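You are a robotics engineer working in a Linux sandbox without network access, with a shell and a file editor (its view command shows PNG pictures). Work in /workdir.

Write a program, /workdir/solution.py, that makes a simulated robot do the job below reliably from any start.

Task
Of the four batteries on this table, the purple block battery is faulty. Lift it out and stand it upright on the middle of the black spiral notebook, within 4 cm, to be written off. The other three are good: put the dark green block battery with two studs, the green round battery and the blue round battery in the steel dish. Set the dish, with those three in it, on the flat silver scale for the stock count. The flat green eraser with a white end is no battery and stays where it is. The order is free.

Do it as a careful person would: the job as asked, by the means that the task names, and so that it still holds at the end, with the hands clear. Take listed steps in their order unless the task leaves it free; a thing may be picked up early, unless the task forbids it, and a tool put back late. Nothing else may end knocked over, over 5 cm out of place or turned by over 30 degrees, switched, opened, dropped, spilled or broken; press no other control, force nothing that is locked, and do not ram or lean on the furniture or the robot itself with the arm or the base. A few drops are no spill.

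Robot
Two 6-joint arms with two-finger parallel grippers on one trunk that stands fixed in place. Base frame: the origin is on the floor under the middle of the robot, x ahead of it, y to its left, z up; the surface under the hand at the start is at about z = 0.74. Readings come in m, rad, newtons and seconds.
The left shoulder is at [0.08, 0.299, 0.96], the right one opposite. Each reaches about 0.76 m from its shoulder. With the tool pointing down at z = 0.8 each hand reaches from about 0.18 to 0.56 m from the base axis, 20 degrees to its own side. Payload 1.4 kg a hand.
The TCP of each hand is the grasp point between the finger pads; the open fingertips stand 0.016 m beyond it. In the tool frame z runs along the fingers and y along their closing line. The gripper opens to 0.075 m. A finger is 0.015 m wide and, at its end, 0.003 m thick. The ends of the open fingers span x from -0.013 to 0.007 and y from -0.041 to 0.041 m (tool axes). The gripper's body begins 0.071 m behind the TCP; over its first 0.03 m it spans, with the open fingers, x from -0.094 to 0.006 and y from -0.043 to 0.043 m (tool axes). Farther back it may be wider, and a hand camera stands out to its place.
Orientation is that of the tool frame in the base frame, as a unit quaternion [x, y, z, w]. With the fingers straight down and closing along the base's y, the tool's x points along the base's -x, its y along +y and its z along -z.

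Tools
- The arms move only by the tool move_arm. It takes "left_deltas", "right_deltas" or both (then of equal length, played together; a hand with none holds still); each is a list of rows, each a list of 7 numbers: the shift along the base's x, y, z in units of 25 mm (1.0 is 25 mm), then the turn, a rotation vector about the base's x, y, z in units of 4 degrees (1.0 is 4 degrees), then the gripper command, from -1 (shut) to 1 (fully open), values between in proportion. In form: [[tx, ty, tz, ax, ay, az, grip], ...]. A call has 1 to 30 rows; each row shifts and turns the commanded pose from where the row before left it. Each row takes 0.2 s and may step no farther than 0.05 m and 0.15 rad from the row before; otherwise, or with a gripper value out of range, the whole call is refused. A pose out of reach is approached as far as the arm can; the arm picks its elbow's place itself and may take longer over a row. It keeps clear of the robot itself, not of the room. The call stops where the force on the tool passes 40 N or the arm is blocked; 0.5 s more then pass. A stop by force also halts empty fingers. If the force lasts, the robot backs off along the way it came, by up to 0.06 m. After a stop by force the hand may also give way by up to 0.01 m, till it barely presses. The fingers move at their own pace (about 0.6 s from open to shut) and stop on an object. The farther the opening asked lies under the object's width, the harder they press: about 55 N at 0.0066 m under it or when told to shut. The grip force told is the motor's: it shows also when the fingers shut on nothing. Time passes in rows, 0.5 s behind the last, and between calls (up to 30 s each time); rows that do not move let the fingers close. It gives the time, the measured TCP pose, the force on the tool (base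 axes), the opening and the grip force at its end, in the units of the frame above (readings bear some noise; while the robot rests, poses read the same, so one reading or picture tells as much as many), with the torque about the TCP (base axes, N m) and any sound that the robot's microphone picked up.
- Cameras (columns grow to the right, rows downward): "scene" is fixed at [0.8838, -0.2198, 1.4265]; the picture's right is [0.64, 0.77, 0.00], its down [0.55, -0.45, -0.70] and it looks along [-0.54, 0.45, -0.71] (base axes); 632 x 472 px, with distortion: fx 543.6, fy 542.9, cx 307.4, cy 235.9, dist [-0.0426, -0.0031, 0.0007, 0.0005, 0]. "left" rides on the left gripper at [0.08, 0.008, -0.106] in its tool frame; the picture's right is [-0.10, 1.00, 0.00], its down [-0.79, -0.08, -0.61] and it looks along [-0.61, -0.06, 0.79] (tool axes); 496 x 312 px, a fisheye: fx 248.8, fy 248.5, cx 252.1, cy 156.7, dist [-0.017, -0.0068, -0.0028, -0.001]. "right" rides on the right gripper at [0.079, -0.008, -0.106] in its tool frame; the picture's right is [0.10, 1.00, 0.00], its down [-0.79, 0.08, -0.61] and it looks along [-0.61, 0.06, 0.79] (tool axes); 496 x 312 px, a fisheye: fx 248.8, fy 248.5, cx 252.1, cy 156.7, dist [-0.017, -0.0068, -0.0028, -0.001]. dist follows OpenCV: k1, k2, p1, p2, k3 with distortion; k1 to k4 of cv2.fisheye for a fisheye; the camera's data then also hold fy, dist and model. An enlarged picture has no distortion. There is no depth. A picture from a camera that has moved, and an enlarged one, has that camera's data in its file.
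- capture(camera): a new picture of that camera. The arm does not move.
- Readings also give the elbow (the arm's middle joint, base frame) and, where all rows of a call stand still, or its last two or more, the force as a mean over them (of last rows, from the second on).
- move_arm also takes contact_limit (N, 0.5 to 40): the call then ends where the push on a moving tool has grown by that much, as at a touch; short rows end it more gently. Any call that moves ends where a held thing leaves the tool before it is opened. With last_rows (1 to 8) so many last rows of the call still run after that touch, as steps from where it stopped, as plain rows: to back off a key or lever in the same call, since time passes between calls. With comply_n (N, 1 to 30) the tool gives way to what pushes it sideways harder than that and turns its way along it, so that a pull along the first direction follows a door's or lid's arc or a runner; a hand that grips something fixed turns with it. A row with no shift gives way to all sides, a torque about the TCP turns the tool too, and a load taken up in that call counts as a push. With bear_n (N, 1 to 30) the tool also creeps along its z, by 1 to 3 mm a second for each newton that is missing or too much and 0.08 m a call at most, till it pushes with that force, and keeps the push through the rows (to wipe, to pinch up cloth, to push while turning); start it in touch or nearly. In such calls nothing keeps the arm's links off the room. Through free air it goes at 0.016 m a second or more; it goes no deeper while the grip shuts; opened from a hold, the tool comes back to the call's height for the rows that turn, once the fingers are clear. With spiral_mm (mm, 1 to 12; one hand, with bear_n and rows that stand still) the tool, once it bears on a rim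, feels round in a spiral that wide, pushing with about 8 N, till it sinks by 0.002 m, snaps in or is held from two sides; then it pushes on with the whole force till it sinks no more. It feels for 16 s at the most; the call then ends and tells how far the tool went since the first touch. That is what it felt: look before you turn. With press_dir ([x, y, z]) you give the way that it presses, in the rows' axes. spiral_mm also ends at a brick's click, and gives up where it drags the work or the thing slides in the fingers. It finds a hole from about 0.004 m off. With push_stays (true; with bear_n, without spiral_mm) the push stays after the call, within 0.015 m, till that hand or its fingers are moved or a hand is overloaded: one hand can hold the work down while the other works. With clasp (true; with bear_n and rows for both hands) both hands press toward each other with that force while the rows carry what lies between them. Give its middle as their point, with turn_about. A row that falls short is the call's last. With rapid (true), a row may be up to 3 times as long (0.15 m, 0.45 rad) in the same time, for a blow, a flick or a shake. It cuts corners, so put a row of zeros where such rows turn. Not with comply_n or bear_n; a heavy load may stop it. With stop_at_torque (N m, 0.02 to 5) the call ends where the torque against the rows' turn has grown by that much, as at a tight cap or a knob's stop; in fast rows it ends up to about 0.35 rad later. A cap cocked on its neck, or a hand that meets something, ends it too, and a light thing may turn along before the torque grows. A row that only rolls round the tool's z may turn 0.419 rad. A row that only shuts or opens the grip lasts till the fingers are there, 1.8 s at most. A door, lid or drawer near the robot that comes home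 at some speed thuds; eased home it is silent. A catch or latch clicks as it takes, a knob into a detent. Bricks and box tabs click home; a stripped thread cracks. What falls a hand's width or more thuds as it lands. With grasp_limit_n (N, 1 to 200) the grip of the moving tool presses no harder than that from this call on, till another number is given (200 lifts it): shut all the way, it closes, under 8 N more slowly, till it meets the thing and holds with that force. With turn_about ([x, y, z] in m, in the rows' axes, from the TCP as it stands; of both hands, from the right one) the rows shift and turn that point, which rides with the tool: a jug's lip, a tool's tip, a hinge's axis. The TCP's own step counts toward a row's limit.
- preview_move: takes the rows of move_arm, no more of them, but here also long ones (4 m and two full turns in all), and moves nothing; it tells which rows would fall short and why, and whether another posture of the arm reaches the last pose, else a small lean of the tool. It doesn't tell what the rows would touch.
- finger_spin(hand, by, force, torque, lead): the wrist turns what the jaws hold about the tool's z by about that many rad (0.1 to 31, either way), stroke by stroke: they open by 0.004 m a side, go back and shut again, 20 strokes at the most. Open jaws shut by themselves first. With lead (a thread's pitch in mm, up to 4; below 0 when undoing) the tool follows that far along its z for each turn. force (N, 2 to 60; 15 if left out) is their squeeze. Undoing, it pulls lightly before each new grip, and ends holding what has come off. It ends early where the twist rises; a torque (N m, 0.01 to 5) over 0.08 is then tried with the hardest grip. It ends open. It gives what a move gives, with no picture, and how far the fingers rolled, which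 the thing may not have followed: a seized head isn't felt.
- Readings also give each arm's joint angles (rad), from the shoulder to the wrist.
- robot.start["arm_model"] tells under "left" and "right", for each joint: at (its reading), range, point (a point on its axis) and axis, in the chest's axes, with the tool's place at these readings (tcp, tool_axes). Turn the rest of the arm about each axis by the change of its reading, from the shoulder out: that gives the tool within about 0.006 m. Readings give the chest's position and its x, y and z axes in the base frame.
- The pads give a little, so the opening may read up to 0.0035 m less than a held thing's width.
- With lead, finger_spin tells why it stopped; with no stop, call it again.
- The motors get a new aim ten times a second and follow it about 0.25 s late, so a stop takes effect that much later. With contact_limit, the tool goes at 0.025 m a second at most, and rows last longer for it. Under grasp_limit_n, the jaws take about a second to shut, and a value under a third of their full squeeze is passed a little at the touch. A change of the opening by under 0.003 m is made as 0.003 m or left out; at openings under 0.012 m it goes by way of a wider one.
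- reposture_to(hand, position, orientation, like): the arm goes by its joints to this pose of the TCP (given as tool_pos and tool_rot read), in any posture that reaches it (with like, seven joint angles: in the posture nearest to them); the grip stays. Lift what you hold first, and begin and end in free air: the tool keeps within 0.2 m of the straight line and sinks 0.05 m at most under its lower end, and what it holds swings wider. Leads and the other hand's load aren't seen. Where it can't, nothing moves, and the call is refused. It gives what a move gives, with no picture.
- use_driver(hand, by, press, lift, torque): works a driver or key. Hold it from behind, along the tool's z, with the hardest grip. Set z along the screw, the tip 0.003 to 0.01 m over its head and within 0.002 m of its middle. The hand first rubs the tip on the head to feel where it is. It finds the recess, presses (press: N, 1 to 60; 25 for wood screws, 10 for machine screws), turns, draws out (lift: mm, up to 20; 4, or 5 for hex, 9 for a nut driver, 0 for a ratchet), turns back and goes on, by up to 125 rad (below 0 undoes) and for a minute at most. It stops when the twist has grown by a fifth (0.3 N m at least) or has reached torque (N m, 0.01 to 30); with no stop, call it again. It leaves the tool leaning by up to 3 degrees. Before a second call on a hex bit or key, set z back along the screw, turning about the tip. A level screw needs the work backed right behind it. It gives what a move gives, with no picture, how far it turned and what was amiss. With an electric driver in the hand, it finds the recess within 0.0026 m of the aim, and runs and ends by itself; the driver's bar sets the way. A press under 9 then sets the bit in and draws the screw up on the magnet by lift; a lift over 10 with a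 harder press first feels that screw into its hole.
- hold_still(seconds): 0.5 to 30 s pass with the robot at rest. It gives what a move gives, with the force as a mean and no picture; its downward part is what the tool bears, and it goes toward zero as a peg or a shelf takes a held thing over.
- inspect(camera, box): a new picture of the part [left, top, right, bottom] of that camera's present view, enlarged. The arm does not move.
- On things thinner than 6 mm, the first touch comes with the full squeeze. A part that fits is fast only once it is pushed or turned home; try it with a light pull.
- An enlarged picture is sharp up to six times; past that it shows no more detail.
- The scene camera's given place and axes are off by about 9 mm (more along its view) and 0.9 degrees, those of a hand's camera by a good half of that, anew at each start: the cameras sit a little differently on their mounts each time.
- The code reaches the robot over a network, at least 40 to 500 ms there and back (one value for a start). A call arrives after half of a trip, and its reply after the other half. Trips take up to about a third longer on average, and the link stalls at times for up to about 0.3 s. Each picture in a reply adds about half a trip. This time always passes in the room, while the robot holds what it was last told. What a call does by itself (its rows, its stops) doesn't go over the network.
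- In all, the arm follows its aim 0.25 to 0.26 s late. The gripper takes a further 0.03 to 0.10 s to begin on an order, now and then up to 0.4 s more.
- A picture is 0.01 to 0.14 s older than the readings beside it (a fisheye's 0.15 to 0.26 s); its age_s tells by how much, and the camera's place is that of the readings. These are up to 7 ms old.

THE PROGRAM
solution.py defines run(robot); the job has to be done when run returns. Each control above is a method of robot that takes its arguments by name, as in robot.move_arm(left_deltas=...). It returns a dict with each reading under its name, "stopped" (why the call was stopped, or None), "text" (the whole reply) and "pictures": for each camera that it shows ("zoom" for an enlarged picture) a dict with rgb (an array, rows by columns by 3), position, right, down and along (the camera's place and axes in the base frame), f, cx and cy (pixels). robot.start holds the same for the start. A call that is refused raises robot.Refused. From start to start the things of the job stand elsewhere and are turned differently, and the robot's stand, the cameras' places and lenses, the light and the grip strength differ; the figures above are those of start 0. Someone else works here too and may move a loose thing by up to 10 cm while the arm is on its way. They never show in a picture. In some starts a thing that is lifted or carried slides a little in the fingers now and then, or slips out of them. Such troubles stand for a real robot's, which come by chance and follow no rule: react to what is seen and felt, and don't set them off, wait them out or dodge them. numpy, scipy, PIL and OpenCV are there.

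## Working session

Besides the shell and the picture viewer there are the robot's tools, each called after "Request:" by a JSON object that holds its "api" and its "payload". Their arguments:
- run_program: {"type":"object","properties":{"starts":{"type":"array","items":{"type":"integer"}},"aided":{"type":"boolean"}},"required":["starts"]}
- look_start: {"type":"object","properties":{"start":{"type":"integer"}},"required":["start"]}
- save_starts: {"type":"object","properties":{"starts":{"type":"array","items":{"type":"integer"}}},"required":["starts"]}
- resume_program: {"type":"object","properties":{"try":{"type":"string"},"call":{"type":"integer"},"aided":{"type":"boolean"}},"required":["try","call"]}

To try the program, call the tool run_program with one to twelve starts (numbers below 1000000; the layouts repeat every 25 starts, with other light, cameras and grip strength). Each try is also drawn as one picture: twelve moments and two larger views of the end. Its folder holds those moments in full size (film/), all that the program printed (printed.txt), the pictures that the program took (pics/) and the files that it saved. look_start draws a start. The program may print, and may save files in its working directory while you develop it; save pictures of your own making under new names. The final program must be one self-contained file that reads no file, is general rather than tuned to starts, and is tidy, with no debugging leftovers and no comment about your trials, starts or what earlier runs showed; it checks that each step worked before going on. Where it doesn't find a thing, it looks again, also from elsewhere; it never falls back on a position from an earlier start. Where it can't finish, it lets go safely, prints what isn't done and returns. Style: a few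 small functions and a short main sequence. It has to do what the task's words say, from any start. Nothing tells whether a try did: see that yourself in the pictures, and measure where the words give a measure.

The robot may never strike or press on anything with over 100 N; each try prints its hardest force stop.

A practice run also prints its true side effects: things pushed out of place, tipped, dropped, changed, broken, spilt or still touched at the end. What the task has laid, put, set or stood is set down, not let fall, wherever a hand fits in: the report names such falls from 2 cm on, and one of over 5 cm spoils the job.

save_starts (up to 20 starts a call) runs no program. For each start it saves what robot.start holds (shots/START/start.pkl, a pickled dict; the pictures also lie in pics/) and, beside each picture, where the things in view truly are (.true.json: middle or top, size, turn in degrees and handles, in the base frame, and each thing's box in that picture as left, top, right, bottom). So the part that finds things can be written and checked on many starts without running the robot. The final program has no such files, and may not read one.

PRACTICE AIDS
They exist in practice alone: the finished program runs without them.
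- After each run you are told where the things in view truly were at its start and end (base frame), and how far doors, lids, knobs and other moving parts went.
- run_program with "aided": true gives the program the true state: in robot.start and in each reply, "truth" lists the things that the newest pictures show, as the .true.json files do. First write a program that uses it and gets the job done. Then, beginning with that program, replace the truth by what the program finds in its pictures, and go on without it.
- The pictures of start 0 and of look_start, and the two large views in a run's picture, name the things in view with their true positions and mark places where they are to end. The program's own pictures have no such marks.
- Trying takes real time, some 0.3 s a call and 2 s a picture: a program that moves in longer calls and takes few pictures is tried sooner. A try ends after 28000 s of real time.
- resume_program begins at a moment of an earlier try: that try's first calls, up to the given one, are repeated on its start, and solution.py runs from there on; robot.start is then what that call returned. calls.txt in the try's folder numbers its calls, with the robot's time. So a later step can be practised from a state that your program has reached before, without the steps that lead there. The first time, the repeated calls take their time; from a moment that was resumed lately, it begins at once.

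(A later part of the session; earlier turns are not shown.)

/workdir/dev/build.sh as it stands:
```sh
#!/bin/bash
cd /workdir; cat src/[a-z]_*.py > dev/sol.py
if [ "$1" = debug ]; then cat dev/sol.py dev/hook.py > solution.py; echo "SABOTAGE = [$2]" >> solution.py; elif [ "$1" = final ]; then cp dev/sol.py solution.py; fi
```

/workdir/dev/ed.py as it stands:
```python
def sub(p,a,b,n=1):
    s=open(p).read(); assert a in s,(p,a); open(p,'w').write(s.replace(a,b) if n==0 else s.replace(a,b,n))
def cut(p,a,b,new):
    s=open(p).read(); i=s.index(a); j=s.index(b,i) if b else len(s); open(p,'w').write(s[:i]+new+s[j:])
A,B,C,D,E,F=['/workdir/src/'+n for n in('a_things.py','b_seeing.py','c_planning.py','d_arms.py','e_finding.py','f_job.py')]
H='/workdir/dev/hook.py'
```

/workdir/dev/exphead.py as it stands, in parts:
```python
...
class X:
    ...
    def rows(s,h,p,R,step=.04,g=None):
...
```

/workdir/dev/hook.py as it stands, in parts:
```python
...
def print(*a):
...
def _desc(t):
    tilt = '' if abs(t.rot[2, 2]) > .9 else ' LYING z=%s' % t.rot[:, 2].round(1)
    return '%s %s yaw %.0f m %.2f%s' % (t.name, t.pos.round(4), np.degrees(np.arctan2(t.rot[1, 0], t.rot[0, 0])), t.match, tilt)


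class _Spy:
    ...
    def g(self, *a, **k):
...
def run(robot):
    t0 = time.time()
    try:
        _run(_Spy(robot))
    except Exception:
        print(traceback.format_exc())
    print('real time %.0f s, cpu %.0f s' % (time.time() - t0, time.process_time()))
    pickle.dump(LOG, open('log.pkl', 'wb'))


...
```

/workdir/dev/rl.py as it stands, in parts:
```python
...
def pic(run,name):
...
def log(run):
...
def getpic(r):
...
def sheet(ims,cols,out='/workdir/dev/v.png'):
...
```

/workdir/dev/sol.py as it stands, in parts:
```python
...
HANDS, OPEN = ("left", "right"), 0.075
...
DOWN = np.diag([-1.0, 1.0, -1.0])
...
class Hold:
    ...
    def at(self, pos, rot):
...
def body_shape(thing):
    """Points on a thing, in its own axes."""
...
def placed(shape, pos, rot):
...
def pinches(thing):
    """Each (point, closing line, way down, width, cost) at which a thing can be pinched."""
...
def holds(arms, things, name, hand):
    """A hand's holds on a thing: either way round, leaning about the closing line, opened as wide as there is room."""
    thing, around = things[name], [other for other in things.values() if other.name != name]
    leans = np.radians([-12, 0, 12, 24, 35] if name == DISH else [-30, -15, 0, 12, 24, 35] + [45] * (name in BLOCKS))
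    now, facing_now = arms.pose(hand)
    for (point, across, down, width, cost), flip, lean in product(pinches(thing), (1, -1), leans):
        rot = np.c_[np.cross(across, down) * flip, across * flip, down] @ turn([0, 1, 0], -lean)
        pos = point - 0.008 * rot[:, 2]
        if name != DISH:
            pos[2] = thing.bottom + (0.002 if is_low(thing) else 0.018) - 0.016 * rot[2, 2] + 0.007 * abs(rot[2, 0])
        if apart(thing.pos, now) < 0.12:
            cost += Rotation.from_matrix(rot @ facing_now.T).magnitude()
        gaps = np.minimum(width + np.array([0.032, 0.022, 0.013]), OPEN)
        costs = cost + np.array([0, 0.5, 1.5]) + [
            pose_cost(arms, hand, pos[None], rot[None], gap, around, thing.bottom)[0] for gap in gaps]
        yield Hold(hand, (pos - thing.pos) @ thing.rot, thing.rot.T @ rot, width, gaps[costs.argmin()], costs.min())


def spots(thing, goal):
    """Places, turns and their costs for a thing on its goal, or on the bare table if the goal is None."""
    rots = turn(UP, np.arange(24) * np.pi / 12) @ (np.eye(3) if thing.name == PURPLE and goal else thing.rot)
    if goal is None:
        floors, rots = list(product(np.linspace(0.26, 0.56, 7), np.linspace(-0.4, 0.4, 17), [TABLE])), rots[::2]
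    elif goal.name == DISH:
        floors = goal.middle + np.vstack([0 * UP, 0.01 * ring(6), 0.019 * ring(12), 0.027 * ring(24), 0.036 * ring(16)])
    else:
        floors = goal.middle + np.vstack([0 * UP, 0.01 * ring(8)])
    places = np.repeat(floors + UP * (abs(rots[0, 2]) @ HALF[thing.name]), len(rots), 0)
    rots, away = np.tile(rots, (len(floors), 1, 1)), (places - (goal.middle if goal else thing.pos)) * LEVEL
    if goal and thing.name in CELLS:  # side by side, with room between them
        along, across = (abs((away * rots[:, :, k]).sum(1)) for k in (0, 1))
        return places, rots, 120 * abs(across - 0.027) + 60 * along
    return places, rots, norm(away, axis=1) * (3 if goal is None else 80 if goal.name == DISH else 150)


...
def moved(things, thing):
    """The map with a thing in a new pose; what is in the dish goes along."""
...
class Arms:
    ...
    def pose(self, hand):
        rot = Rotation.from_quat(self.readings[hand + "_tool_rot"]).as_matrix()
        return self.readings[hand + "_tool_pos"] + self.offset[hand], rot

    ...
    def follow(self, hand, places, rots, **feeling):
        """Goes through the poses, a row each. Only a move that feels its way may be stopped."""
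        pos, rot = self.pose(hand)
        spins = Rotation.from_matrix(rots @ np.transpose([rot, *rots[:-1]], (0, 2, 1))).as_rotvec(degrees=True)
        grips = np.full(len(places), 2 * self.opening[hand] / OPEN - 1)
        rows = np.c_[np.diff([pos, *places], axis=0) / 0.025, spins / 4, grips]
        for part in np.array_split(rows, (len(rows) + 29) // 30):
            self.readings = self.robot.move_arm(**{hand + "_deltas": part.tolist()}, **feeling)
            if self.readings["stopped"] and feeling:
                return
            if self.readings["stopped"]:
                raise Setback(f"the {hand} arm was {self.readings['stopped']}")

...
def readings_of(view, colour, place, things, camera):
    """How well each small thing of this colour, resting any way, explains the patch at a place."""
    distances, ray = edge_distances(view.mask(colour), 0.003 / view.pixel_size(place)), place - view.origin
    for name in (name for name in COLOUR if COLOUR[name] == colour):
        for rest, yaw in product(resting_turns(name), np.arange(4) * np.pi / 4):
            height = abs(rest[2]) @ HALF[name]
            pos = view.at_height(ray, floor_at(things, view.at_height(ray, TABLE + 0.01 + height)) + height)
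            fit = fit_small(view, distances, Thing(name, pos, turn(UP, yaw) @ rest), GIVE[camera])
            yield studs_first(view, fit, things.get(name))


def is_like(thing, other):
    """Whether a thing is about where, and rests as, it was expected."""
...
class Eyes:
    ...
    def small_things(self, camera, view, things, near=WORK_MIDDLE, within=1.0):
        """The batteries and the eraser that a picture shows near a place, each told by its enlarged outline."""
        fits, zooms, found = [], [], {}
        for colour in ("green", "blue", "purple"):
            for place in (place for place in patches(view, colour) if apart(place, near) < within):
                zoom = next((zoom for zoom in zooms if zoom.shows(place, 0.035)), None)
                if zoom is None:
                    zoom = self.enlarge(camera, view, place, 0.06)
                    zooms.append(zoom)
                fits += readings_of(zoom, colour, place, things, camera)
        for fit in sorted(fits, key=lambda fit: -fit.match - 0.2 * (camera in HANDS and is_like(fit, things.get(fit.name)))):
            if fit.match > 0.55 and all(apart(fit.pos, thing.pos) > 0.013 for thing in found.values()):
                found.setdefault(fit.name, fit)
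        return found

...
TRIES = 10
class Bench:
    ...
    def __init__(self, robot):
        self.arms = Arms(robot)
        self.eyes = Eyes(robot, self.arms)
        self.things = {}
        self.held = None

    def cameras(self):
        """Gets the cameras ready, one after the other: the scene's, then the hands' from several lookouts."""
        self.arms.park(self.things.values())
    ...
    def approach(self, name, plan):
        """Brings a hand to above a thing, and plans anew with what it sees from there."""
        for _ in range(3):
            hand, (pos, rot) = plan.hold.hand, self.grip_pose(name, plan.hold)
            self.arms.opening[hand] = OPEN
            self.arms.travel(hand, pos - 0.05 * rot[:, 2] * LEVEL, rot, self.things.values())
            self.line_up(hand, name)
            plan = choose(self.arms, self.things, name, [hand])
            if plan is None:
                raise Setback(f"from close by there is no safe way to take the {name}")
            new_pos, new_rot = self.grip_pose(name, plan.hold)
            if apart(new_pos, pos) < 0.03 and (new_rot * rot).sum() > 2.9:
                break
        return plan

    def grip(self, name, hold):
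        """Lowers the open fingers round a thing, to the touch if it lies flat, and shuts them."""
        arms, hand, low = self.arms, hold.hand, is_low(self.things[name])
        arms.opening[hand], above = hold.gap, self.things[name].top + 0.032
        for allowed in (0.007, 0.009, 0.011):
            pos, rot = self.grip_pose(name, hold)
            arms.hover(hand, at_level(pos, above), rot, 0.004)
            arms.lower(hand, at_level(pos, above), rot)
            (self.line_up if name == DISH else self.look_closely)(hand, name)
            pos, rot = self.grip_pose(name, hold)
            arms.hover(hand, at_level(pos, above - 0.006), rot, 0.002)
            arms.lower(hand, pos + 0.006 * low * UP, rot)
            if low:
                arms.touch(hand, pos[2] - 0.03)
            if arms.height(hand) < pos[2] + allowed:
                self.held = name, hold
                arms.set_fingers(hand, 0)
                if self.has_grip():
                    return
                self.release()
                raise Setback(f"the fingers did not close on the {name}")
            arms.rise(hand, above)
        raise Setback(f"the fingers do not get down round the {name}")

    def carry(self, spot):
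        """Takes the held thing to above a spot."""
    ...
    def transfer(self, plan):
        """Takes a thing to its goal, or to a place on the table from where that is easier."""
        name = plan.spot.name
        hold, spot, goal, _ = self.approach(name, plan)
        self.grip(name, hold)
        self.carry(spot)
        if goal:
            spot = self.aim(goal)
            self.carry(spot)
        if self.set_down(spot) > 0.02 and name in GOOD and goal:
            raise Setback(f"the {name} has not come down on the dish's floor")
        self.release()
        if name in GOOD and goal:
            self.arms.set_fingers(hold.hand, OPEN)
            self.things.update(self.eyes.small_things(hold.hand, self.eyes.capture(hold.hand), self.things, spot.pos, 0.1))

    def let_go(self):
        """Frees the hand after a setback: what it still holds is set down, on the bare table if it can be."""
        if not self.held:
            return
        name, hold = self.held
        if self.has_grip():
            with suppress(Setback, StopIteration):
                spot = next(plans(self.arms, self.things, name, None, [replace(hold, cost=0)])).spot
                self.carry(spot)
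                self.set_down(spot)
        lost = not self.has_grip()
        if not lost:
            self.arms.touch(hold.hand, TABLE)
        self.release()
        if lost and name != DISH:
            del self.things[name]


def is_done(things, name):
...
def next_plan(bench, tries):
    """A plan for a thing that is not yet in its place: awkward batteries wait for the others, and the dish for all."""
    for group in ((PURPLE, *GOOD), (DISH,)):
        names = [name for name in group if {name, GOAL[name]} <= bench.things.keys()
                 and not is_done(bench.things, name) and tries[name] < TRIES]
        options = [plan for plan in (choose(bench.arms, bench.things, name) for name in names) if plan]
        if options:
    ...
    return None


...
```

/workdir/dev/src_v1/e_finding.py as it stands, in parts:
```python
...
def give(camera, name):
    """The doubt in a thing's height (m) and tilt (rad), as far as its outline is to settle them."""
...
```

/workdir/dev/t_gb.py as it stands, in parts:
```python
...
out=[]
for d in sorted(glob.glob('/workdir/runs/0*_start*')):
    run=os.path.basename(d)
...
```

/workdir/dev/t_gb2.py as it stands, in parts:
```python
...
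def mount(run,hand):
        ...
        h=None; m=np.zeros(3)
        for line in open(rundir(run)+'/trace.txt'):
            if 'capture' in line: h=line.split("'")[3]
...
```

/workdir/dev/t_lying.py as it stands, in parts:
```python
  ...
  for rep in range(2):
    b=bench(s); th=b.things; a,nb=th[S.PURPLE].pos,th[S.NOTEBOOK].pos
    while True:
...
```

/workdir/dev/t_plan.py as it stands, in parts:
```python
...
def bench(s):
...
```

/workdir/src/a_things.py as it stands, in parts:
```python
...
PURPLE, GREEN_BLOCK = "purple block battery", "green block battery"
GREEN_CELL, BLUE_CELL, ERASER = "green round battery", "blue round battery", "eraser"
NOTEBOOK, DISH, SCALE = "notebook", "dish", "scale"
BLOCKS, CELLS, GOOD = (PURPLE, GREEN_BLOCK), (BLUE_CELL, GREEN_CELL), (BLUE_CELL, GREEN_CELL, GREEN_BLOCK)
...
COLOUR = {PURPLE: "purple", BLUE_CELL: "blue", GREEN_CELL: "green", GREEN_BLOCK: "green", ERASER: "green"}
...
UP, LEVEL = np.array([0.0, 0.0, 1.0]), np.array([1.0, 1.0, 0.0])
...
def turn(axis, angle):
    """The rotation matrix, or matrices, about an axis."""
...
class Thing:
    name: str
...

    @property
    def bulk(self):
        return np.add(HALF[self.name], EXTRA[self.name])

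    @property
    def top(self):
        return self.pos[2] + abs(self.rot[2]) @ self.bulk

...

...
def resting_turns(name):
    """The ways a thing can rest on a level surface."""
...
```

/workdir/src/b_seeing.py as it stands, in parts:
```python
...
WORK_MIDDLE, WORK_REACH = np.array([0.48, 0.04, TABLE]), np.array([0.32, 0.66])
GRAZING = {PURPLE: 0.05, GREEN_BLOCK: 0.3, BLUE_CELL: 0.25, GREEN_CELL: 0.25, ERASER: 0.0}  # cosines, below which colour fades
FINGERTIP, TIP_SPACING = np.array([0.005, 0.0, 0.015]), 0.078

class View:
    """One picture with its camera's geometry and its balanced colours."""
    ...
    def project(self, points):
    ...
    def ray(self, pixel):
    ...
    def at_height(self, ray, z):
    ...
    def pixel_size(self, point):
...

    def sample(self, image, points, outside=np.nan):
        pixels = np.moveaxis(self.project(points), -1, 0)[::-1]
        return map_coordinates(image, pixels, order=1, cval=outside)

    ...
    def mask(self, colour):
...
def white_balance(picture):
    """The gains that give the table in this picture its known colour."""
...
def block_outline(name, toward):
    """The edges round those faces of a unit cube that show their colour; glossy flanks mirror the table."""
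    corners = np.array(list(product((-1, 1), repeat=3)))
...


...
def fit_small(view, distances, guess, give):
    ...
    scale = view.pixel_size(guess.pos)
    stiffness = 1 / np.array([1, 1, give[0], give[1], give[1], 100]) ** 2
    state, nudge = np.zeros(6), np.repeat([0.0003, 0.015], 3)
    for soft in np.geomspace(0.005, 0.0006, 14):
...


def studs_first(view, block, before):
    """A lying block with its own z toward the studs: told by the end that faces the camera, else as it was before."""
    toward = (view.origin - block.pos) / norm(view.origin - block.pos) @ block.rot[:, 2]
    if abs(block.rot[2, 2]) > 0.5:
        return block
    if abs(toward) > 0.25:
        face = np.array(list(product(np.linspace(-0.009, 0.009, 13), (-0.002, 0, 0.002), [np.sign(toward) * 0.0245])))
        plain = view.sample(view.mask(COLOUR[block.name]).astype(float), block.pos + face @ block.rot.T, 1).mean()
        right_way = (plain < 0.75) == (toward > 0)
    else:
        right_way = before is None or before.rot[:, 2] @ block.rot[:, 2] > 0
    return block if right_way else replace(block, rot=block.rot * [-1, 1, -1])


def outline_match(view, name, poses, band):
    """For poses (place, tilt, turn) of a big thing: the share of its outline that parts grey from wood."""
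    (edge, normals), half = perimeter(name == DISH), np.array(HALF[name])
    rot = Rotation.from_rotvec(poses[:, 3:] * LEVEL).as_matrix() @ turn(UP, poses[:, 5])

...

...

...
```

```bash
cd /workdir/dev && python3 - <<'EOF'
from ed import *
sub(B,'GRAZING = {PURPLE: 0.05, GREEN_BLOCK: 0.3, BLUE_CELL: 0.25, GREEN_CELL: 0.25, ERASER: 0.0}  # cosines, below which colour fades\n','# Seen under a cosine below this, a glossy face mirrors the table and loses its colour.\nGRAZING = {PURPLE: 0.08, GREEN_BLOCK: 0.2, BLUE_CELL: 0.25, GREEN_CELL: 0.25, ERASER: 0.0}\n')
sub(B,'that show their colour; glossy flanks mirror the table."""','that show their colour."""')
cut(B,'def studs_first','def outline_match','''def studs_first(view, block, before):
    """A lying block with its own z toward the studs: they leave gaps in its colour where their end faces the camera."""
    if abs(block.rot[2, 2]) > 0.5:
        return block
    toward = (view.origin - block.pos) / norm(view.origin - block.pos) @ block.rot[:, 2]
    _, labels = cv2.connectedComponents(view.mask(COLOUR[block.name]))
    own = (labels == view.sample(labels, block.pos[None], order=0)).astype(np.uint8)
    gaps = cv2.fillConvexPoly(0 * own, cv2.convexHull(cv2.findNonZero(own)), 1) - own
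    if cv2.distanceTransform(gaps, cv2.DIST_L2, 5).max() * view.pixel_size(block.pos) > 0.001:
        right_way = toward > 0
    elif abs(toward) > 0.35:
        right_way = toward < 0
    else:
        right_way = before is None or before.rot[:, 2] @ block.rot[:, 2] > 0
    return block if right_way else replace(block, rot=block.rot * [-1, 1, -1])


''')
sub(B,'''    def sample(self, image, points, outside=np.nan):
        pixels = np.moveaxis(self.project(points), -1, 0)[::-1]
        return map_coordinates(image, pixels, order=1, cval=outside)''','''    def sample(self, image, points, outside=np.nan, order=1):
        pixels = np.moveaxis(self.project(points), -1, 0)[::-1]
        return map_coordinates(image, pixels, order=order, cval=outside)''')
sub(B,"view.sample(labels, block.pos[None], order=0)","view.sample(labels, block.pos[None], 0, order=0)")
EOF
bash build.sh && cat > t_studs.py <<'EOF'
"""All enlarged pictures of the lying purple block: which end is found to hold the studs."""
from rl import *
import os
ims=[]; hand=sys.argv[1]=='hand'
for d in sorted(glob.glob('/workdir/runs/0*_start*')):
    run=os.path.basename(d)
    if not os.path.exists(d+'/trace.txt') or 'purple' not in ''.join(l for l in open(d+'/trace.txt') if 'LYING' in l): continue
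    L=log(run); gains={c:S.white_balance(pic(run,'000_'+c)) for c in('scene','left','right')}; seen=set(); tr=None
    mounts={}
    for line in open(d+'/trace.txt'):
        if 'capture' in line: h=line.split("'")[3]
        if line.startswith('LINE UP'): mounts.setdefault(h,np.array(line.split('mount')[1].strip()[1:-1].split(),float))
    for i,(n,k,r) in enumerate(L):
        if n=='move_arm': mv=r
        if n=='capture':
            t=[t for t in r.get('truth',[]) if t['name'].startswith('purple') and t.get('tilt',0)>45]; tr=t[0] if t else None
        if n=='inspect' and tr and (k['camera']!='scene')==hand:
            cam=k['camera']; key=(tuple(tr['centre']),cam if not hand else i)
            if key in seen: continue
            p=getpic(r); v=S.View(p,gains[cam],S.Rotation.from_quat(mv[cam+'_tool_rot']).as_matrix()@mounts.get(cam,np.zeros(3)) if hand else 0)
            m=v.mask('purple'); ys,xs=np.nonzero(m)
            if len(xs)<2000 or min(xs.min(),ys.min())<3 or max(xs.max(),ys.max())>m.shape[0]-4: continue
            seen.add(key); c=np.array(tr['centre']); place=v.at_height(v.ray(np.array([xs.mean(),ys.mean()])),.755)
            S.floor_at=lambda *a:.753 if c[2]>.757 else .74
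            fits=sorted(S.readings_of(v,'purple',place,{},cam),key=lambda f:-f.match); f=fits[0]; up=max(g.match for g in fits if g.rot[2,2]>.9)
            im=np.clip(255*(p['rgb']/255)**.6,0,255).astype(np.uint8); cv2.drawContours(im,cv2.findContours(m,cv2.RETR_LIST,cv2.CHAIN_APPROX_NONE)[0],-1,(0,255,0),1)
            cv2.arrowedLine(im,tuple(v.project(f.pos).astype(int)),tuple(v.project(f.pos+.035*f.rot[:,2]).astype(int)),(255,0,0),2)
            x,y=int(xs.mean()),int(ys.mean()); im=cv2.resize(cv2.copyMakeBorder(im,170,170,170,170,0)[y:y+340,x:x+340],(240,240),interpolation=cv2.INTER_AREA)
            tw=abs((v.origin-f.pos)/np.linalg.norm(v.origin-f.pos)@f.rot[:,2])
            cv2.putText(im,f'{run[4:]} {i+1} {f.match:.2f}/{up:.2f} t{tw:.1f}',(3,15),0,.45,(255,0,0),1); ims.append(im)
sheet(ims,7,'/workdir/dev/v%s.png'%sys.argv[1]); print(len(ims))
EOF
(OMP_NUM_THREADS=1 python3 t_studs.py hand & OMP_NUM_THREADS=1 python3 t_studs.py scene; wait)
```

```text
11
30
```

View /workdir/dev/vhand.png

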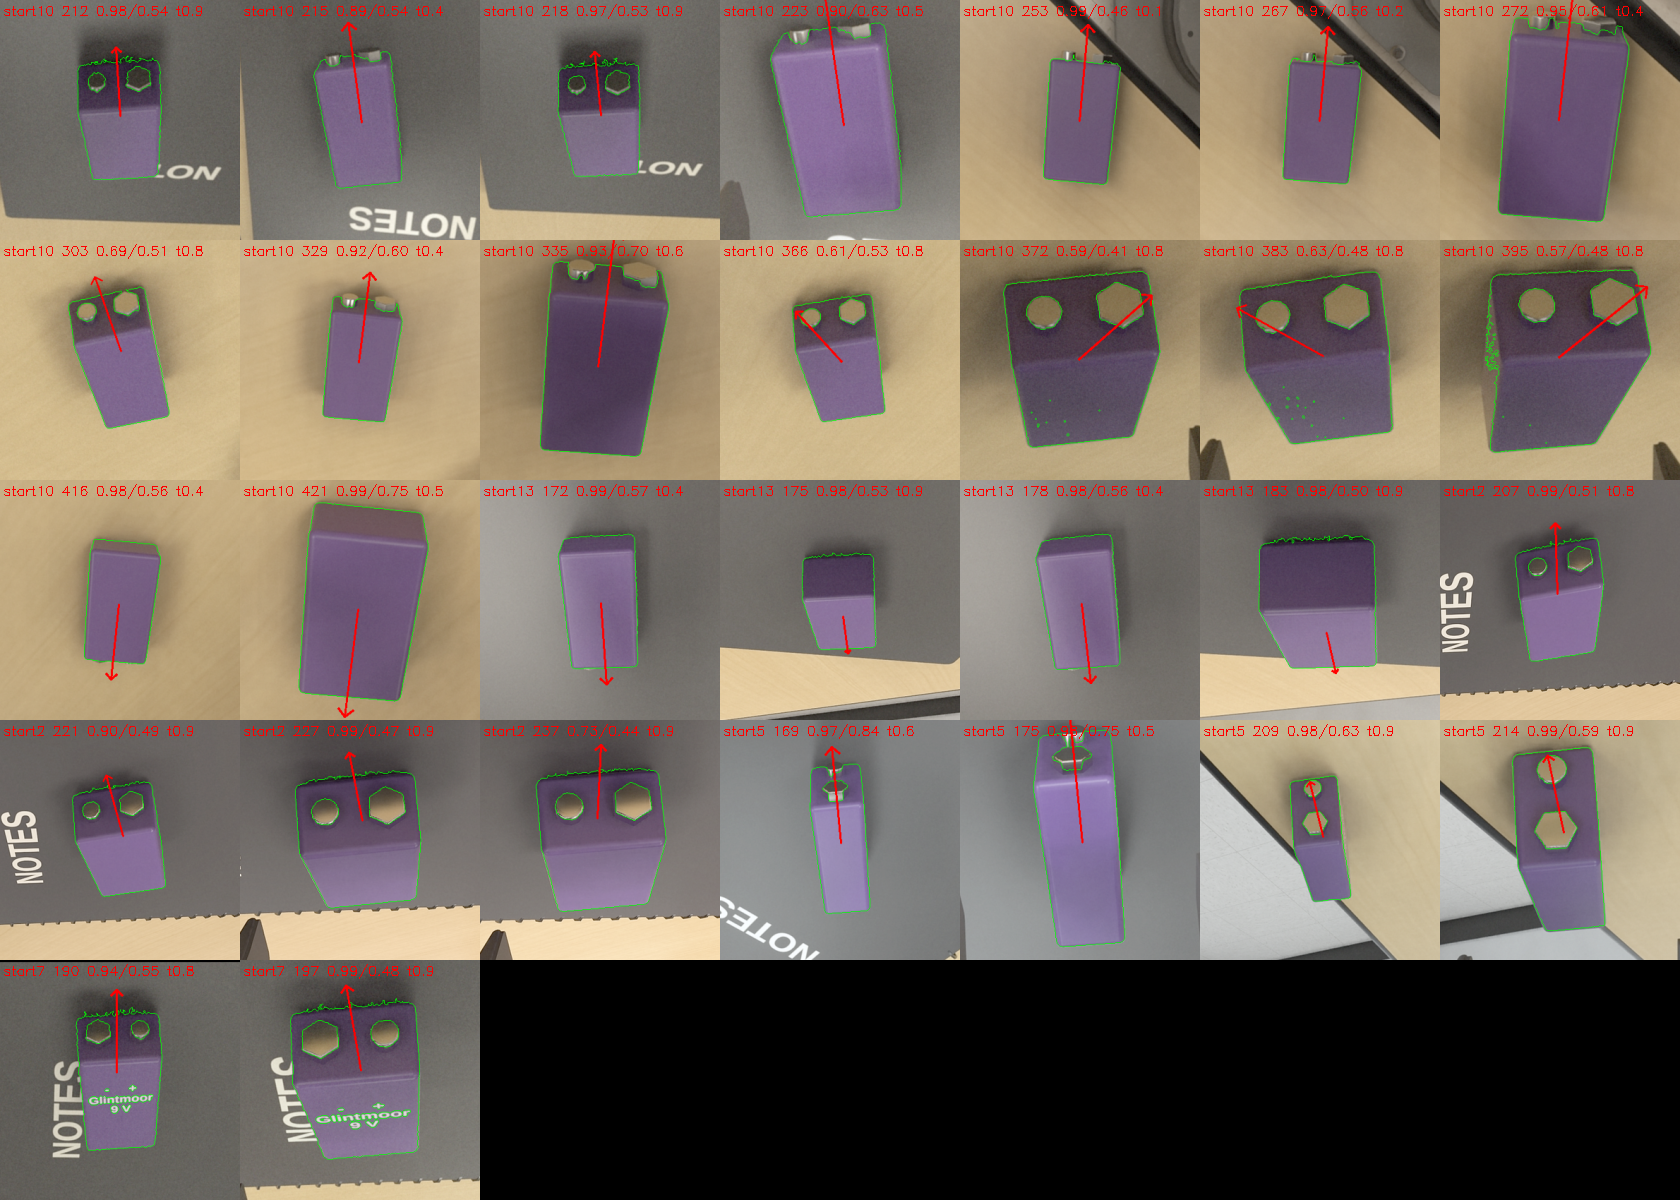

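View /workdir/dev/vscene.png

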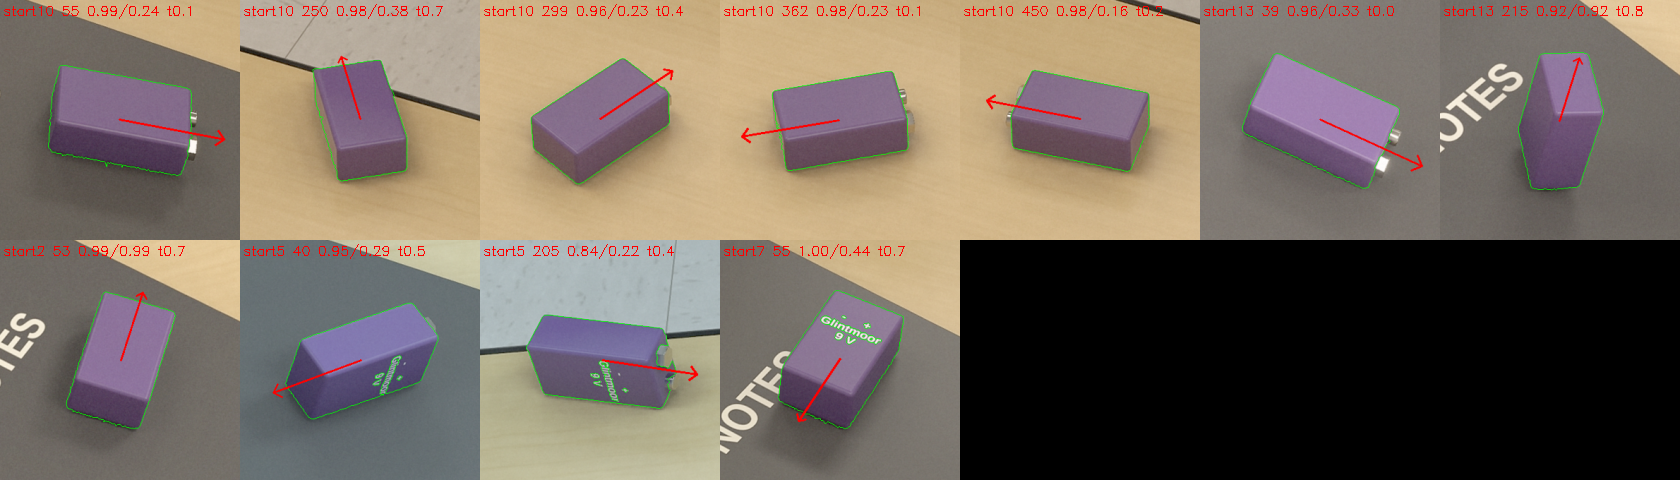

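```bash
cd /workdir/dev && python3 - <<'EOF'
from ed import *
cut(B,'def studs_first','def outline_match','''def stud_size(view, block, end):
    """The radius of the widest gap in a block's colour at one of its ends."""
    face = np.array(list(product(np.linspace(-1, 1, 21), np.linspace(-1, 1, 15), [end]))) * block.bulk
    _, labels = cv2.connectedComponents(view.mask(COLOUR[block.name]))
    counts = np.bincount(view.sample(labels, placed(body_shape(block) / 2, block.pos, block.rot), 0, order=0), minlength=2)
    own = (labels == 1 + counts[1:].argmax()).astype(np.uint8)
    gaps = cv2.fillConvexPoly(0 * own, cv2.convexHull(cv2.findNonZero(own)), 1) - own
    depth = view.sample(cv2.distanceTransform(gaps, cv2.DIST_L2, 5), placed(face, block.pos, block.rot), 0)
    return depth.max() * view.pixel_size(block.pos)


def studs_first(view, block, before):
    """A block with its own z toward the studs, as the end that faces the camera tells; else as it was before."""
    toward = (view.origin - block.pos) / norm(view.origin - block.pos) @ block.rot[:, 2]
    size = stud_size(view, block, np.sign(toward)); STUD.append(size)
    studded = size > 0.0014
    if studded or abs(toward) > 0.45:
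        right_way = studded == (toward > 0)
    else:
        right_way = before is None or before.rot[:, 2] @ block.rot[:, 2] > -0.5
    rot = block.rot if right_way else block.rot * [-1, 1, -1]
    return replace(block, rot=rot, match=block.match + 0.1 * studded - 0.1 * (rot[2, 2] < -0.5))


STUD = []


''')
sub(E,'yield studs_first(view, fit, things.get(name))','yield studs_first(view, fit, things.get(name)) if name in BLOCKS else fit')
sub(B,'''    stiffness = 1 / np.array([1, 1, give[0], give[1], give[1], 100]) ** 2
''','''    crispness = 3 if guess.name in BLOCKS else 1  # a crisp outline tells its distance better than a glossy one
    stiffness = 1 / np.array([1, 1, crispness * give[0], give[1], give[1], 100]) ** 2
''')
EOF
bash build.sh && cat > t_blocks.py <<'EOF'
"""All enlarged pictures of a block that stands or lies on the table or notebook: is its rest told right?"""
from rl import *
import os
name,colour,word=[(S.PURPLE,'purple','purple'),(S.GREEN_BLOCK,'green','green')][int(sys.argv[1])]; rows=[]; ims=[]
for d in sorted(glob.glob('/workdir/runs/0*_start*')):
    run=os.path.basename(d)
    if not os.path.exists(d+'/trace.txt') or run<sys.argv[2]: continue
    L=log(run); gains={c:S.white_balance(pic(run,'000_'+c)) for c in('scene','left','right')}; seen=set(); tr=None; mounts={}
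    for line in open(d+'/trace.txt'):
        if 'capture' in line: h=line.split("'")[3]
        if line.startswith('LINE UP'): mounts.setdefault(h,np.array(line.split('mount')[1].strip()[1:-1].split(),float))
    for i,(n,k,r) in enumerate(L):
        if n=='move_arm': mv=r
        if n=='capture':
            t=[t for t in r.get('truth',[]) if t['name'].startswith(word) and 'centre' in t and t['centre'][2]<(.78 if word=='purple' else .766)]; tr=t[0] if t else None
        if n=='inspect' and tr:
            cam=k['camera']; hand=cam!='scene'; key=(tuple(tr['centre']),cam if not hand else i)
            if key in seen: continue
            p=getpic(r); v=S.View(p,gains[cam],S.Rotation.from_quat(mv[cam+'_tool_rot']).as_matrix()@mounts.get(cam,np.zeros(3)) if hand else 0)
            m=v.mask(colour); c=np.array(tr['centre']); nn,lab,st,cen=cv2.connectedComponentsWithStats(m)
            cc=[(np.linalg.norm(v.at_height(v.ray(cen[j]),c[2])-c),j) for j in range(1,nn) if st[j,4]*v.pixel_size(c)**2>3e-4]
            if not cc or min(cc)[0]>.055: continue
            j=min(cc)[1]; x0,y0,w,h_,_=st[j]
            if min(x0,y0)<12 or max(x0+w,y0+h_)>m.shape[0]-12: continue
            seen.add(key); place=v.at_height(v.ray(cen[j]),.755); S.floor_at=lambda *a,z=tr['foot_top_z'][0]:z
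            S.STUD.clear(); fits=list(S.readings_of(v,colour,place,{},cam)); b=int(np.argmax([f.match for f in fits])); f=fits[b]
            want=round(np.cos(np.radians(tr['tilt']))); good=[g for g in fits if g.name==name and round(g.rot[2,2])==want]
            gm=max([g.match for g in good]+[0]); om=max(g.match for g in fits if not any(g is x for x in good))
            size=S.STUD[b]*1e3 if b<len(S.STUD) else -1; tw=(v.origin-f.pos)/np.linalg.norm(v.origin-f.pos)@f.rot[:,2]
            rows.append((gm-om,gm,size,tw,want))
            if gm-om<.12 or want!=1 and not hand or want==1 and size<1.8:
                im=np.clip(255*(p['rgb']/255)**.6,0,255).astype(np.uint8); cv2.drawContours(im,cv2.findContours(m,cv2.RETR_LIST,cv2.CHAIN_APPROX_NONE)[0],-1,(0,255,0),1)
                cv2.arrowedLine(im,tuple(v.project(f.pos).astype(int)),tuple(v.project(f.pos+.035*f.rot[:,2]).astype(int)),(255,0,0),2)
                x,y=map(int,cen[j]); im=cv2.resize(cv2.copyMakeBorder(im,170,170,170,170,0)[y:y+340,x:x+340],(240,240),interpolation=cv2.INTER_AREA)
                cv2.putText(im,f'{run[1:3]}s{run[9:]} {i+1} {cam[0]} want {want}',(3,15),0,.45,(255,0,0),1); cv2.putText(im,f'{gm:.2f}/{om:.2f} t{tw:.1f} r{size:.1f}',(3,32),0,.45,(255,0,0),1); ims.append(im)
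a=np.array(rows); print(name,len(a),'wrong',(a[:,0]<=0).sum(),'margins',np.sort(a[:,0])[:8].round(2),'least matches',np.sort(a[:,1])[:5].round(2))
print(' stud sizes standing',np.sort(a[a[:,4]==1,2])[:10].round(1),' away',np.sort(a[a[:,3]<0,2])[-6:].round(1))
sheet(ims[:28],7,'/workdir/dev/v%s.png'%sys.argv[1]); print(len(ims))
EOF
(OMP_NUM_THREADS=1 python3 t_blocks.py 0 010 & OMP_NUM_THREADS=1 python3 t_blocks.py 1 010; wait)
```

```text
green block battery 82 wrong 2 margins [-0.84 -0.81  0.16  0.16  0.17  0.2   0.21  0.23] least matches [0.   0.   0.63 0.77 0.81]
 stud sizes standing [-1.  0.  0.  0.  0.  0.  0.  0.  0.  0.]  away [-1.   0.2]
81
purple block battery 115 wrong 0 margins [0.1  0.13 0.17 0.22 0.24 0.24 0.25 0.27] least matches [0.82 0.92 0.92 0.93 0.94]
 stud sizes standing [1.7 1.8 2.  2.  2.  2.1 2.2 2.3 2.4 2.4]  away [0.2 0.2 0.3 0.4 0.6 1.3]
12
```

View /workdir/dev/v0.png

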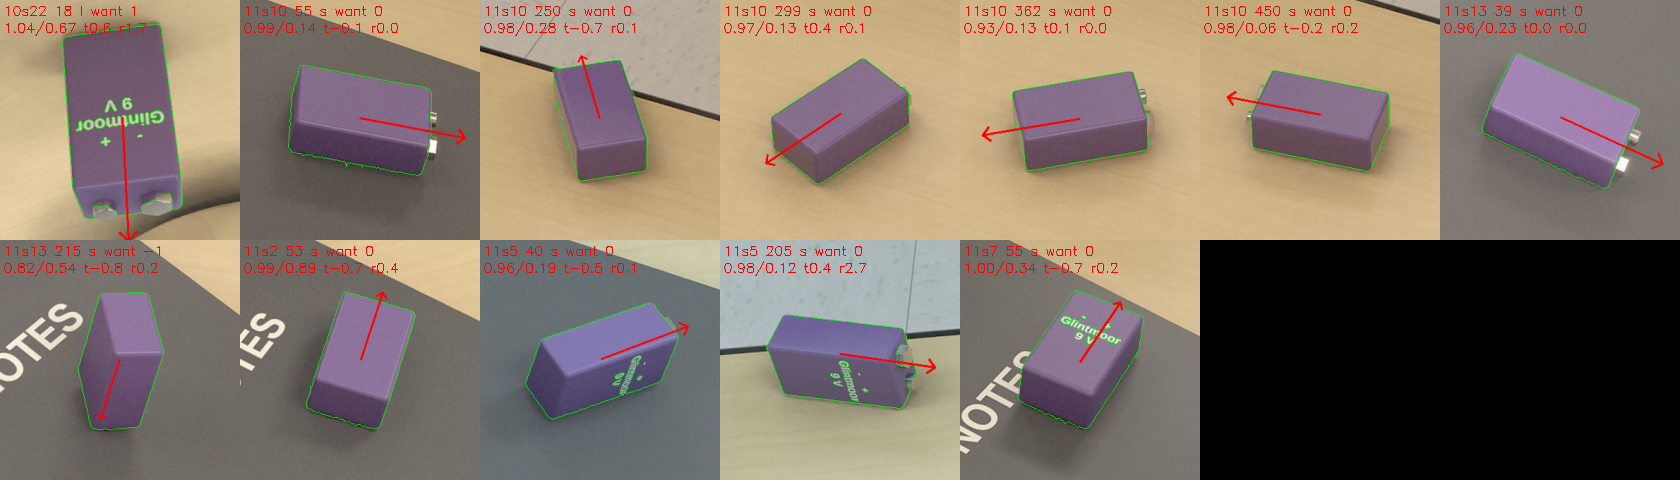

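View /workdir/dev/v1.png

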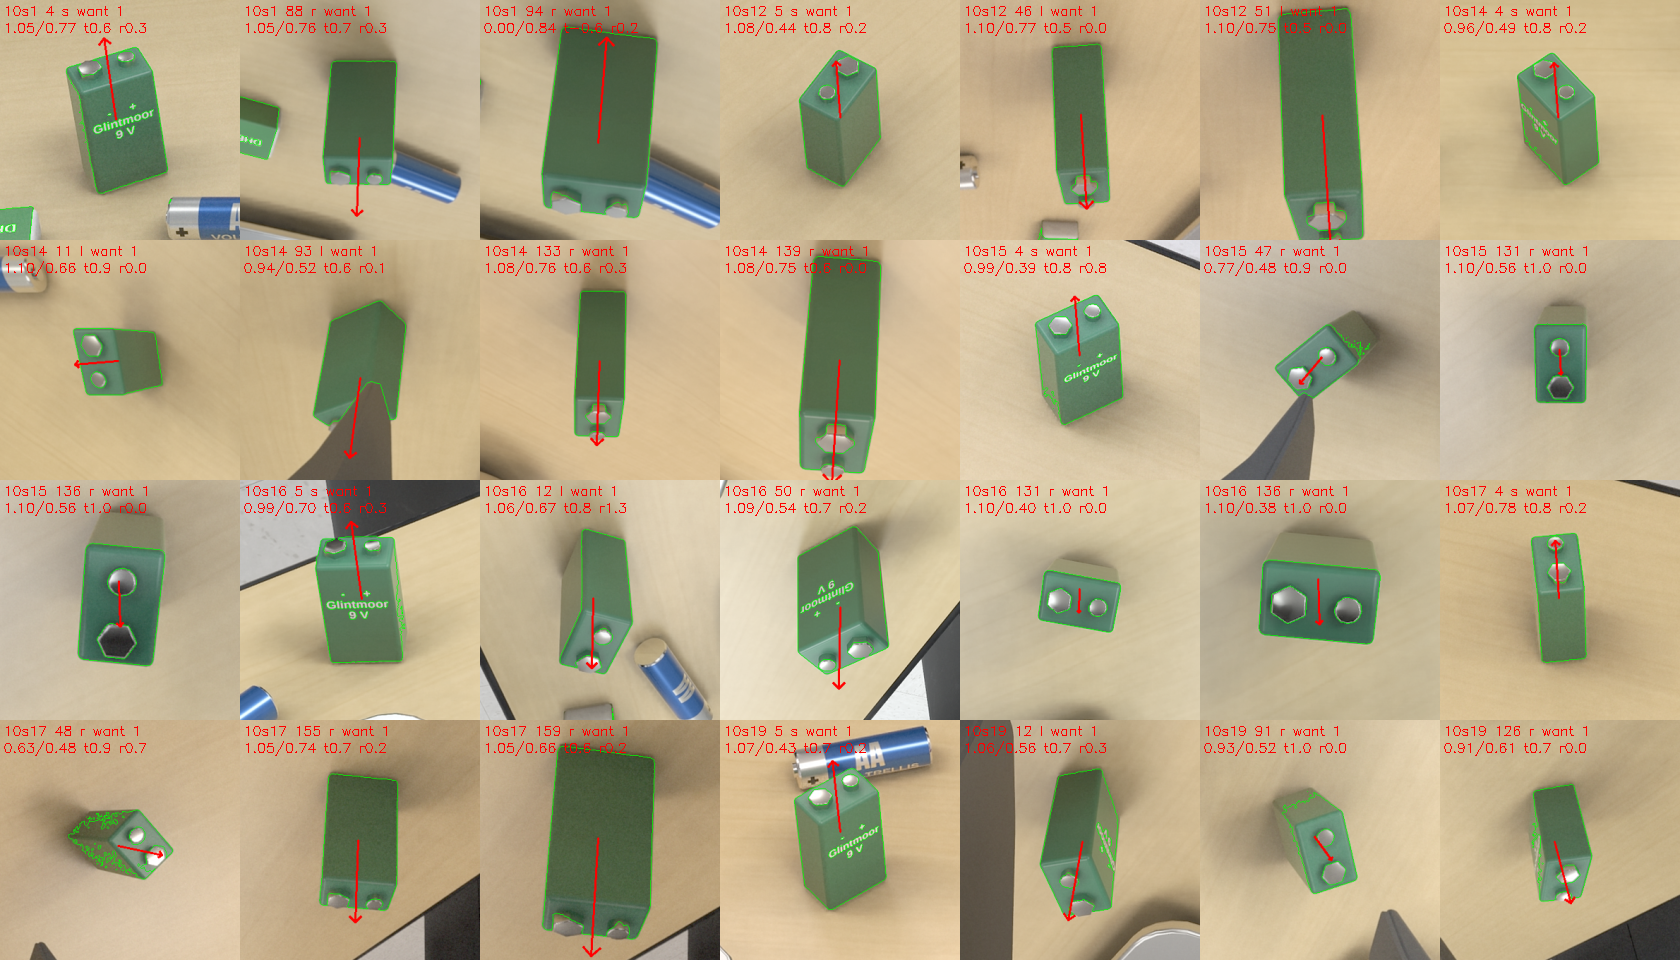

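```bash
cd /workdir/dev && python3 - <<'EOF'
from ed import *
cut(B,'def studs_first','def outline_match','''def studs_first(view, block, before):
    """A block with its own z toward the studs, as the end that faces the camera tells; else as it was before."""
    toward = (view.origin - block.pos) / norm(view.origin - block.pos) @ block.rot[:, 2]
    size = stud_size(view, block, np.sign(toward))
    studded, plain = size > 0.0014, size < 0.0008 and abs(toward) > 0.45
    if studded or plain:
        right_way = studded == (toward > 0)
    else:
        right_way = before is None or before.rot[:, 2] @ block.rot[:, 2] > -0.5
    block = block if right_way else replace(block, rot=block.rot * [-1, 1, -1])
    return replace(block, match=block.match + 0.1 * studded - 0.1 * block.is_upside_down)


''')
cut(B,'def stud_size','def studs_first','''def stud_size(view, block, end):
    """The radius of the widest gap in a block's colour at one of its ends."""
    core, face = (np.array(list(product(np.linspace(-1, 1, 21), np.linspace(-1, 1, 15), [z]))) * block.bulk
                  @ block.rot.T + block.pos for z in (0, end))
    _, labels = cv2.connectedComponents(view.mask(COLOUR[block.name]))
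    own = np.uint8(labels == 1 + np.bincount(view.sample(labels, core, 0, order=0), minlength=2)[1:].argmax())
    if not own.any():
        return 0.0
    gaps = cv2.fillConvexPoly(0 * own, cv2.convexHull(cv2.findNonZero(own)), 1) > own
    return view.sample(cv2.distanceTransform(np.uint8(gaps), cv2.DIST_L2, 5), face, 0).max() * view.pixel_size(block.pos)


''')
sub(A,'''    @property
    def surface(self):''','''    @property
    def is_upside_down(self):
        return self.rot[2, 2] < -0.5

    @property
    def surface(self):''')
sub(C,'''    rots = turn(UP, np.arange(24) * np.pi / 12) @ (np.eye(3) if thing.name == PURPLE and goal else thing.rot)
''','''    rest = thing.rot
    if thing.name == PURPLE and (goal or thing.is_upside_down):  # the wrist turns it over by a quarter at a time
        rest = resting_turns(PURPLE)[0 if goal else 1]
    rots = turn(UP, np.arange(24) * np.pi / 12) @ rest
''')
sub(E,'''        for fit in sorted(fits, key=lambda fit: -fit.match - 0.2 * (camera in HANDS and is_like(fit, things.get(fit.name)))):
''','''        trust = 0.1 if camera in HANDS else 0  # in what the map says
        for fit in sorted(fits, key=lambda fit: -fit.match - trust * is_like(fit, things.get(fit.name))):
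''')
sub(F,'pos - 0.05 * rot[:, 2] * LEVEL','pos - 0.1 * rot[:, 2] * LEVEL')
sub(F,'for allowed in (0.007, 0.009, 0.011):','for allowed in (0.007, 0.011, 0.02):')
sub(F,'''        self.held = None

    def cameras''','''        self.held = None
        self.fallen = set()  # things that slipped and are to be taken up once more, wherever they have landed

    def cameras''')
sub(F,'''        self.grip(name, hold)
        self.carry(spot)''','''        self.fallen.discard(name)
        self.grip(name, hold)
        self.carry(spot)''')
sub(F,'''        if lost and name != DISH:
            del self.things[name]
''','''        if lost:
            self.fallen.add(name)
        if lost and name != DISH:
            del self.things[name]
''')
sub(F,'''                 and not is_done(bench.things, name) and tries[name] < TRIES]''','''                 and (name in bench.fallen or not is_done(bench.things, name)) and tries[name] < TRIES]''')
sub(H,"    t0 = time.time()\n","    t0 = time.time()\n    pickle.dump({**robot.start, 'pictures': {c: {a: b for a, b in p.items() if a != 'rgb'} for c, p in robot.start['pictures'].items()}}, open('start.pkl', 'wb'))\n")
sub(H,"' LYING z=%s' % t.rot[:, 2].round(1)","' LYING z=%s' % t.rot[:, 2].round(1)\n    tilt += ' UPSIDE DOWN' * bool(t.is_upside_down)")
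EOF
sed -i 's/S.STUD.clear(); //; s/size=S.STUD\[b\]\*1e3 if b<len(S.STUD) else -1; tw=\(.*\)$/tw=\1; size=S.stud_size(v,f,np.sign(tw))*1e3/' t_blocks.py
bash build.sh; (OMP_NUM_THREADS=1 python3 t_blocks.py 0 010 & OMP_NUM_THREADS=1 python3 t_blocks.py 1 010; wait)
cat > t_upside.py <<'EOF'
from t_plan import *
for s in range(int(sys.argv[1]),25,4):
    b=bench(s); th=b.things; nb=th[S.NOTEBOOK]
    th[S.PURPLE]=S.Thing(S.PURPLE,nb.middle+S.UP*.0225,S.turn(S.UP,s*1.)@np.diag([-1.,1,-1])); t0=time.time()
    tries={n:0 if n==S.PURPLE else 99 for n in S.GOAL}; line=''
    for k in range(4):
        plan=S.next_plan(b,tries)
        if not plan: break
        hold,spot,goal,cost=plan; t1=b.things[S.PURPLE]; pos,r=hold.at(t1.pos,t1.rot); p2,r2=hold.at(spot.pos,spot.rot)
        line+=f' | {hold.hand[0]}{"" if goal else " RELAY"} {np.degrees(np.arccos(min(1,-r[2,2]))):.0f}°->{np.degrees(np.arccos(min(1,-r2[2,2]))):.0f}° w{hold.width*1e3:.0f} c{cost:.1f}'
        b.things=S.moved(b.things,spot)
    print(s,line,'' if S.is_done(b.things,S.PURPLE) else 'FAIL','%.0fs'%(time.time()-t0),flush=True)
EOF
(OMP_NUM_THREADS=1 python3 t_upside.py 0 & OMP_NUM_THREADS=1 python3 t_upside.py 1; wait)
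```

```text
green block battery 82 wrong 0 margins [0.09 0.16 0.16 0.17 0.2  0.21 0.23 0.24] least matches [0.63 0.77 0.81 0.82 0.83]
 stud sizes standing [0.8 1.1 1.8 1.8 2.1 2.1 2.1 2.2 2.2 2.2]  away []
3
purple block battery 115 wrong 0 margins [0.1  0.13 0.17 0.22 0.24 0.24 0.25 0.27] least matches [0.82 0.92 0.92 0.93 0.94]
 stud sizes standing [1.7 1.8 2.  2.  2.  2.1 2.2 2.3 2.4 2.4]  away [0.2 0.2 0.3 0.4 0.6 1.3]
12Traceback (most recent call last):
  File "/workdir/dev/t_upside.py", line 7, in <module>
    plan=S.next_plan(b,tries)
  File "/workdir/dev/sol.py", line 1028, in next_plan
    and (name in bench.fallen or not is_done(bench.things, name)) and tries[name] < TRIES]
                 ^^^^^^^^^^^^
AttributeError: 'R' object has no attribute 'fallen'
Traceback (most recent call last):
  File "/workdir/dev/t_upside.py", line 7, in <module>
    plan=S.next_plan(b,tries)
  File "/workdir/dev/sol.py", line 1028, in next_plan
    and (name in bench.fallen or not is_done(bench.things, name)) and tries[name] < TRIES]
                 ^^^^^^^^^^^^
AttributeError: 'R' object has no attribute 'fallen'
```

```bash
cd /workdir/dev && cat t_plan.py | head -30; sed -i 's/^class R.*/&/' t_plan.py; sed -i 's/b=bench(s); th=b.things; nb=/b=bench(s); b.fallen=set(); th=b.things; nb=/' t_upside.py; sed -i 's/b=bench(s); th=b.things; a,nb=/b=bench(s); b.fallen=set(); th=b.things; a,nb=/' t_lying.py; (OMP_NUM_THREADS=1 python3 t_upside.py 0 & OMP_NUM_THREADS=1 python3 t_upside.py 1; wait)
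```

```text
from common import *
import sol as S, time, sys
np.set_printoptions(precision=3,suppress=True,linewidth=200)
NM={'notebook':S.NOTEBOOK,'bench scale':S.SCALE,'steel parts dish':S.DISH,'purple nine volt battery':S.PURPLE,'green nine volt battery':S.GREEN_BLOCK,'eraser':S.ERASER}
def true_things(T):
    out={}; cells=list(S.CELLS)
    for t in T:
        n=cells.pop() if t['name']=='aa battery' else NM.get(t['name'])
        if n:
            yaw=0 if n==S.SCALE else np.radians(t['yaw']); p=np.array(t['centre']); p[2]=S.TABLE+S.HALF[n][2]
            out[n]=S.Thing(n,p,S.turn(S.UP,yaw))
    return out
class R: pass
def simulate(b):
    tries=dict.fromkeys(S.GOAL,0); line=''
    while True:
        plan=S.next_plan(b,tries)
        if not plan: break
        hold,spot,goal,cost=plan; n=spot.name; tries[n]+=1; th=b.things
        t=th[n]; pos,rot=hold.at(t.pos,t.rot); p2,r2=hold.at(spot.pos,spot.rot); sh=b.arms.shoulder(hold.hand)
        rm=S.room([o for o in th.values() if o is not t],S.placed(S.hand_shape(hold.gap),pos,rot))
        rm2=S.room(S.others(th,n),S.placed(S.hand_shape(S.release_gap(t,hold.width)),p2,r2),spot.bottom)
        line+=f' |{"".join(w[0] for w in n.split()[:2])} {hold.hand[0]}{"" if goal else " RELAY"} {np.degrees(np.arccos(min(1,-rot[2,2]))):.0f}° w{hold.width*1e3:.0f}+{(hold.gap-hold.width)*1e3:.0f} rm{rm*1e3:.0f}/{rm2*1e3:.0f} c{cost:.1f}'
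        b.things=S.moved(th,spot)
    return line+''.join(' FAIL '+n for n in S.GOAL if not S.is_done(b.things,n))
def bench(s):
    r=R(); r.start=load(s); b=R(); b.arms=S.Arms(r); b.things=true_things(truth(s))
    b.arms.pose=lambda h:(np.array([0,1.,1]),np.eye(3)); return b
if __name__=='__main__':
  for s in range(int(sys.argv[1]),int(sys.argv[2])):
1  FAIL 0s
0  FAIL 0s
5  FAIL 0s
4  FAIL 0s
8  FAIL 0s
9  FAIL 0s
12  FAIL 0s
13  FAIL 0s
16  FAIL 0s
17  FAIL 0s
20  FAIL 0s
21  FAIL 0s
24  FAIL 0s
```

```bash
cd /workdir/dev && python3 - <<'EOF'
from ed import *
sub(C,'''    leans = np.radians([-12, 0, 12, 24, 35] if name == DISH else [-30, -15, 0, 12, 24, 35] + [45] * (name in BLOCKS))
''','''    leans = [-12, 0, 12, 24, 35] if name == DISH else [-30, -15, 0, 12, 24, 35]
    leans += [45] * (name in BLOCKS) + [-45] * int(thing.is_upside_down)
''')
sub(C,'product(pinches(thing), (1, -1), leans):','product(pinches(thing), (1, -1), np.radians(leans)):')
EOF
bash build.sh; (OMP_NUM_THREADS=1 python3 t_upside.py 0 & OMP_NUM_THREADS=1 python3 t_upside.py 1; wait)
```

```text
1  FAIL 0s
0  FAIL 0s
4  FAIL 0s
5  FAIL 0s
8  FAIL 0s
12  FAIL 0s
16  FAIL 0s
20  FAIL 0s
24  FAIL 0s
9  | l RELAY 45°->45° w26 c12.4 | r 45°->45° w26 c9.7  4s
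13  FAIL 1s
17  FAIL 0s
21  | l RELAY 45°->45° w26 c15.6 | l RELAY 15°->15° w26 c9.8 | l 45°->45° w26 c7.8  10s
```

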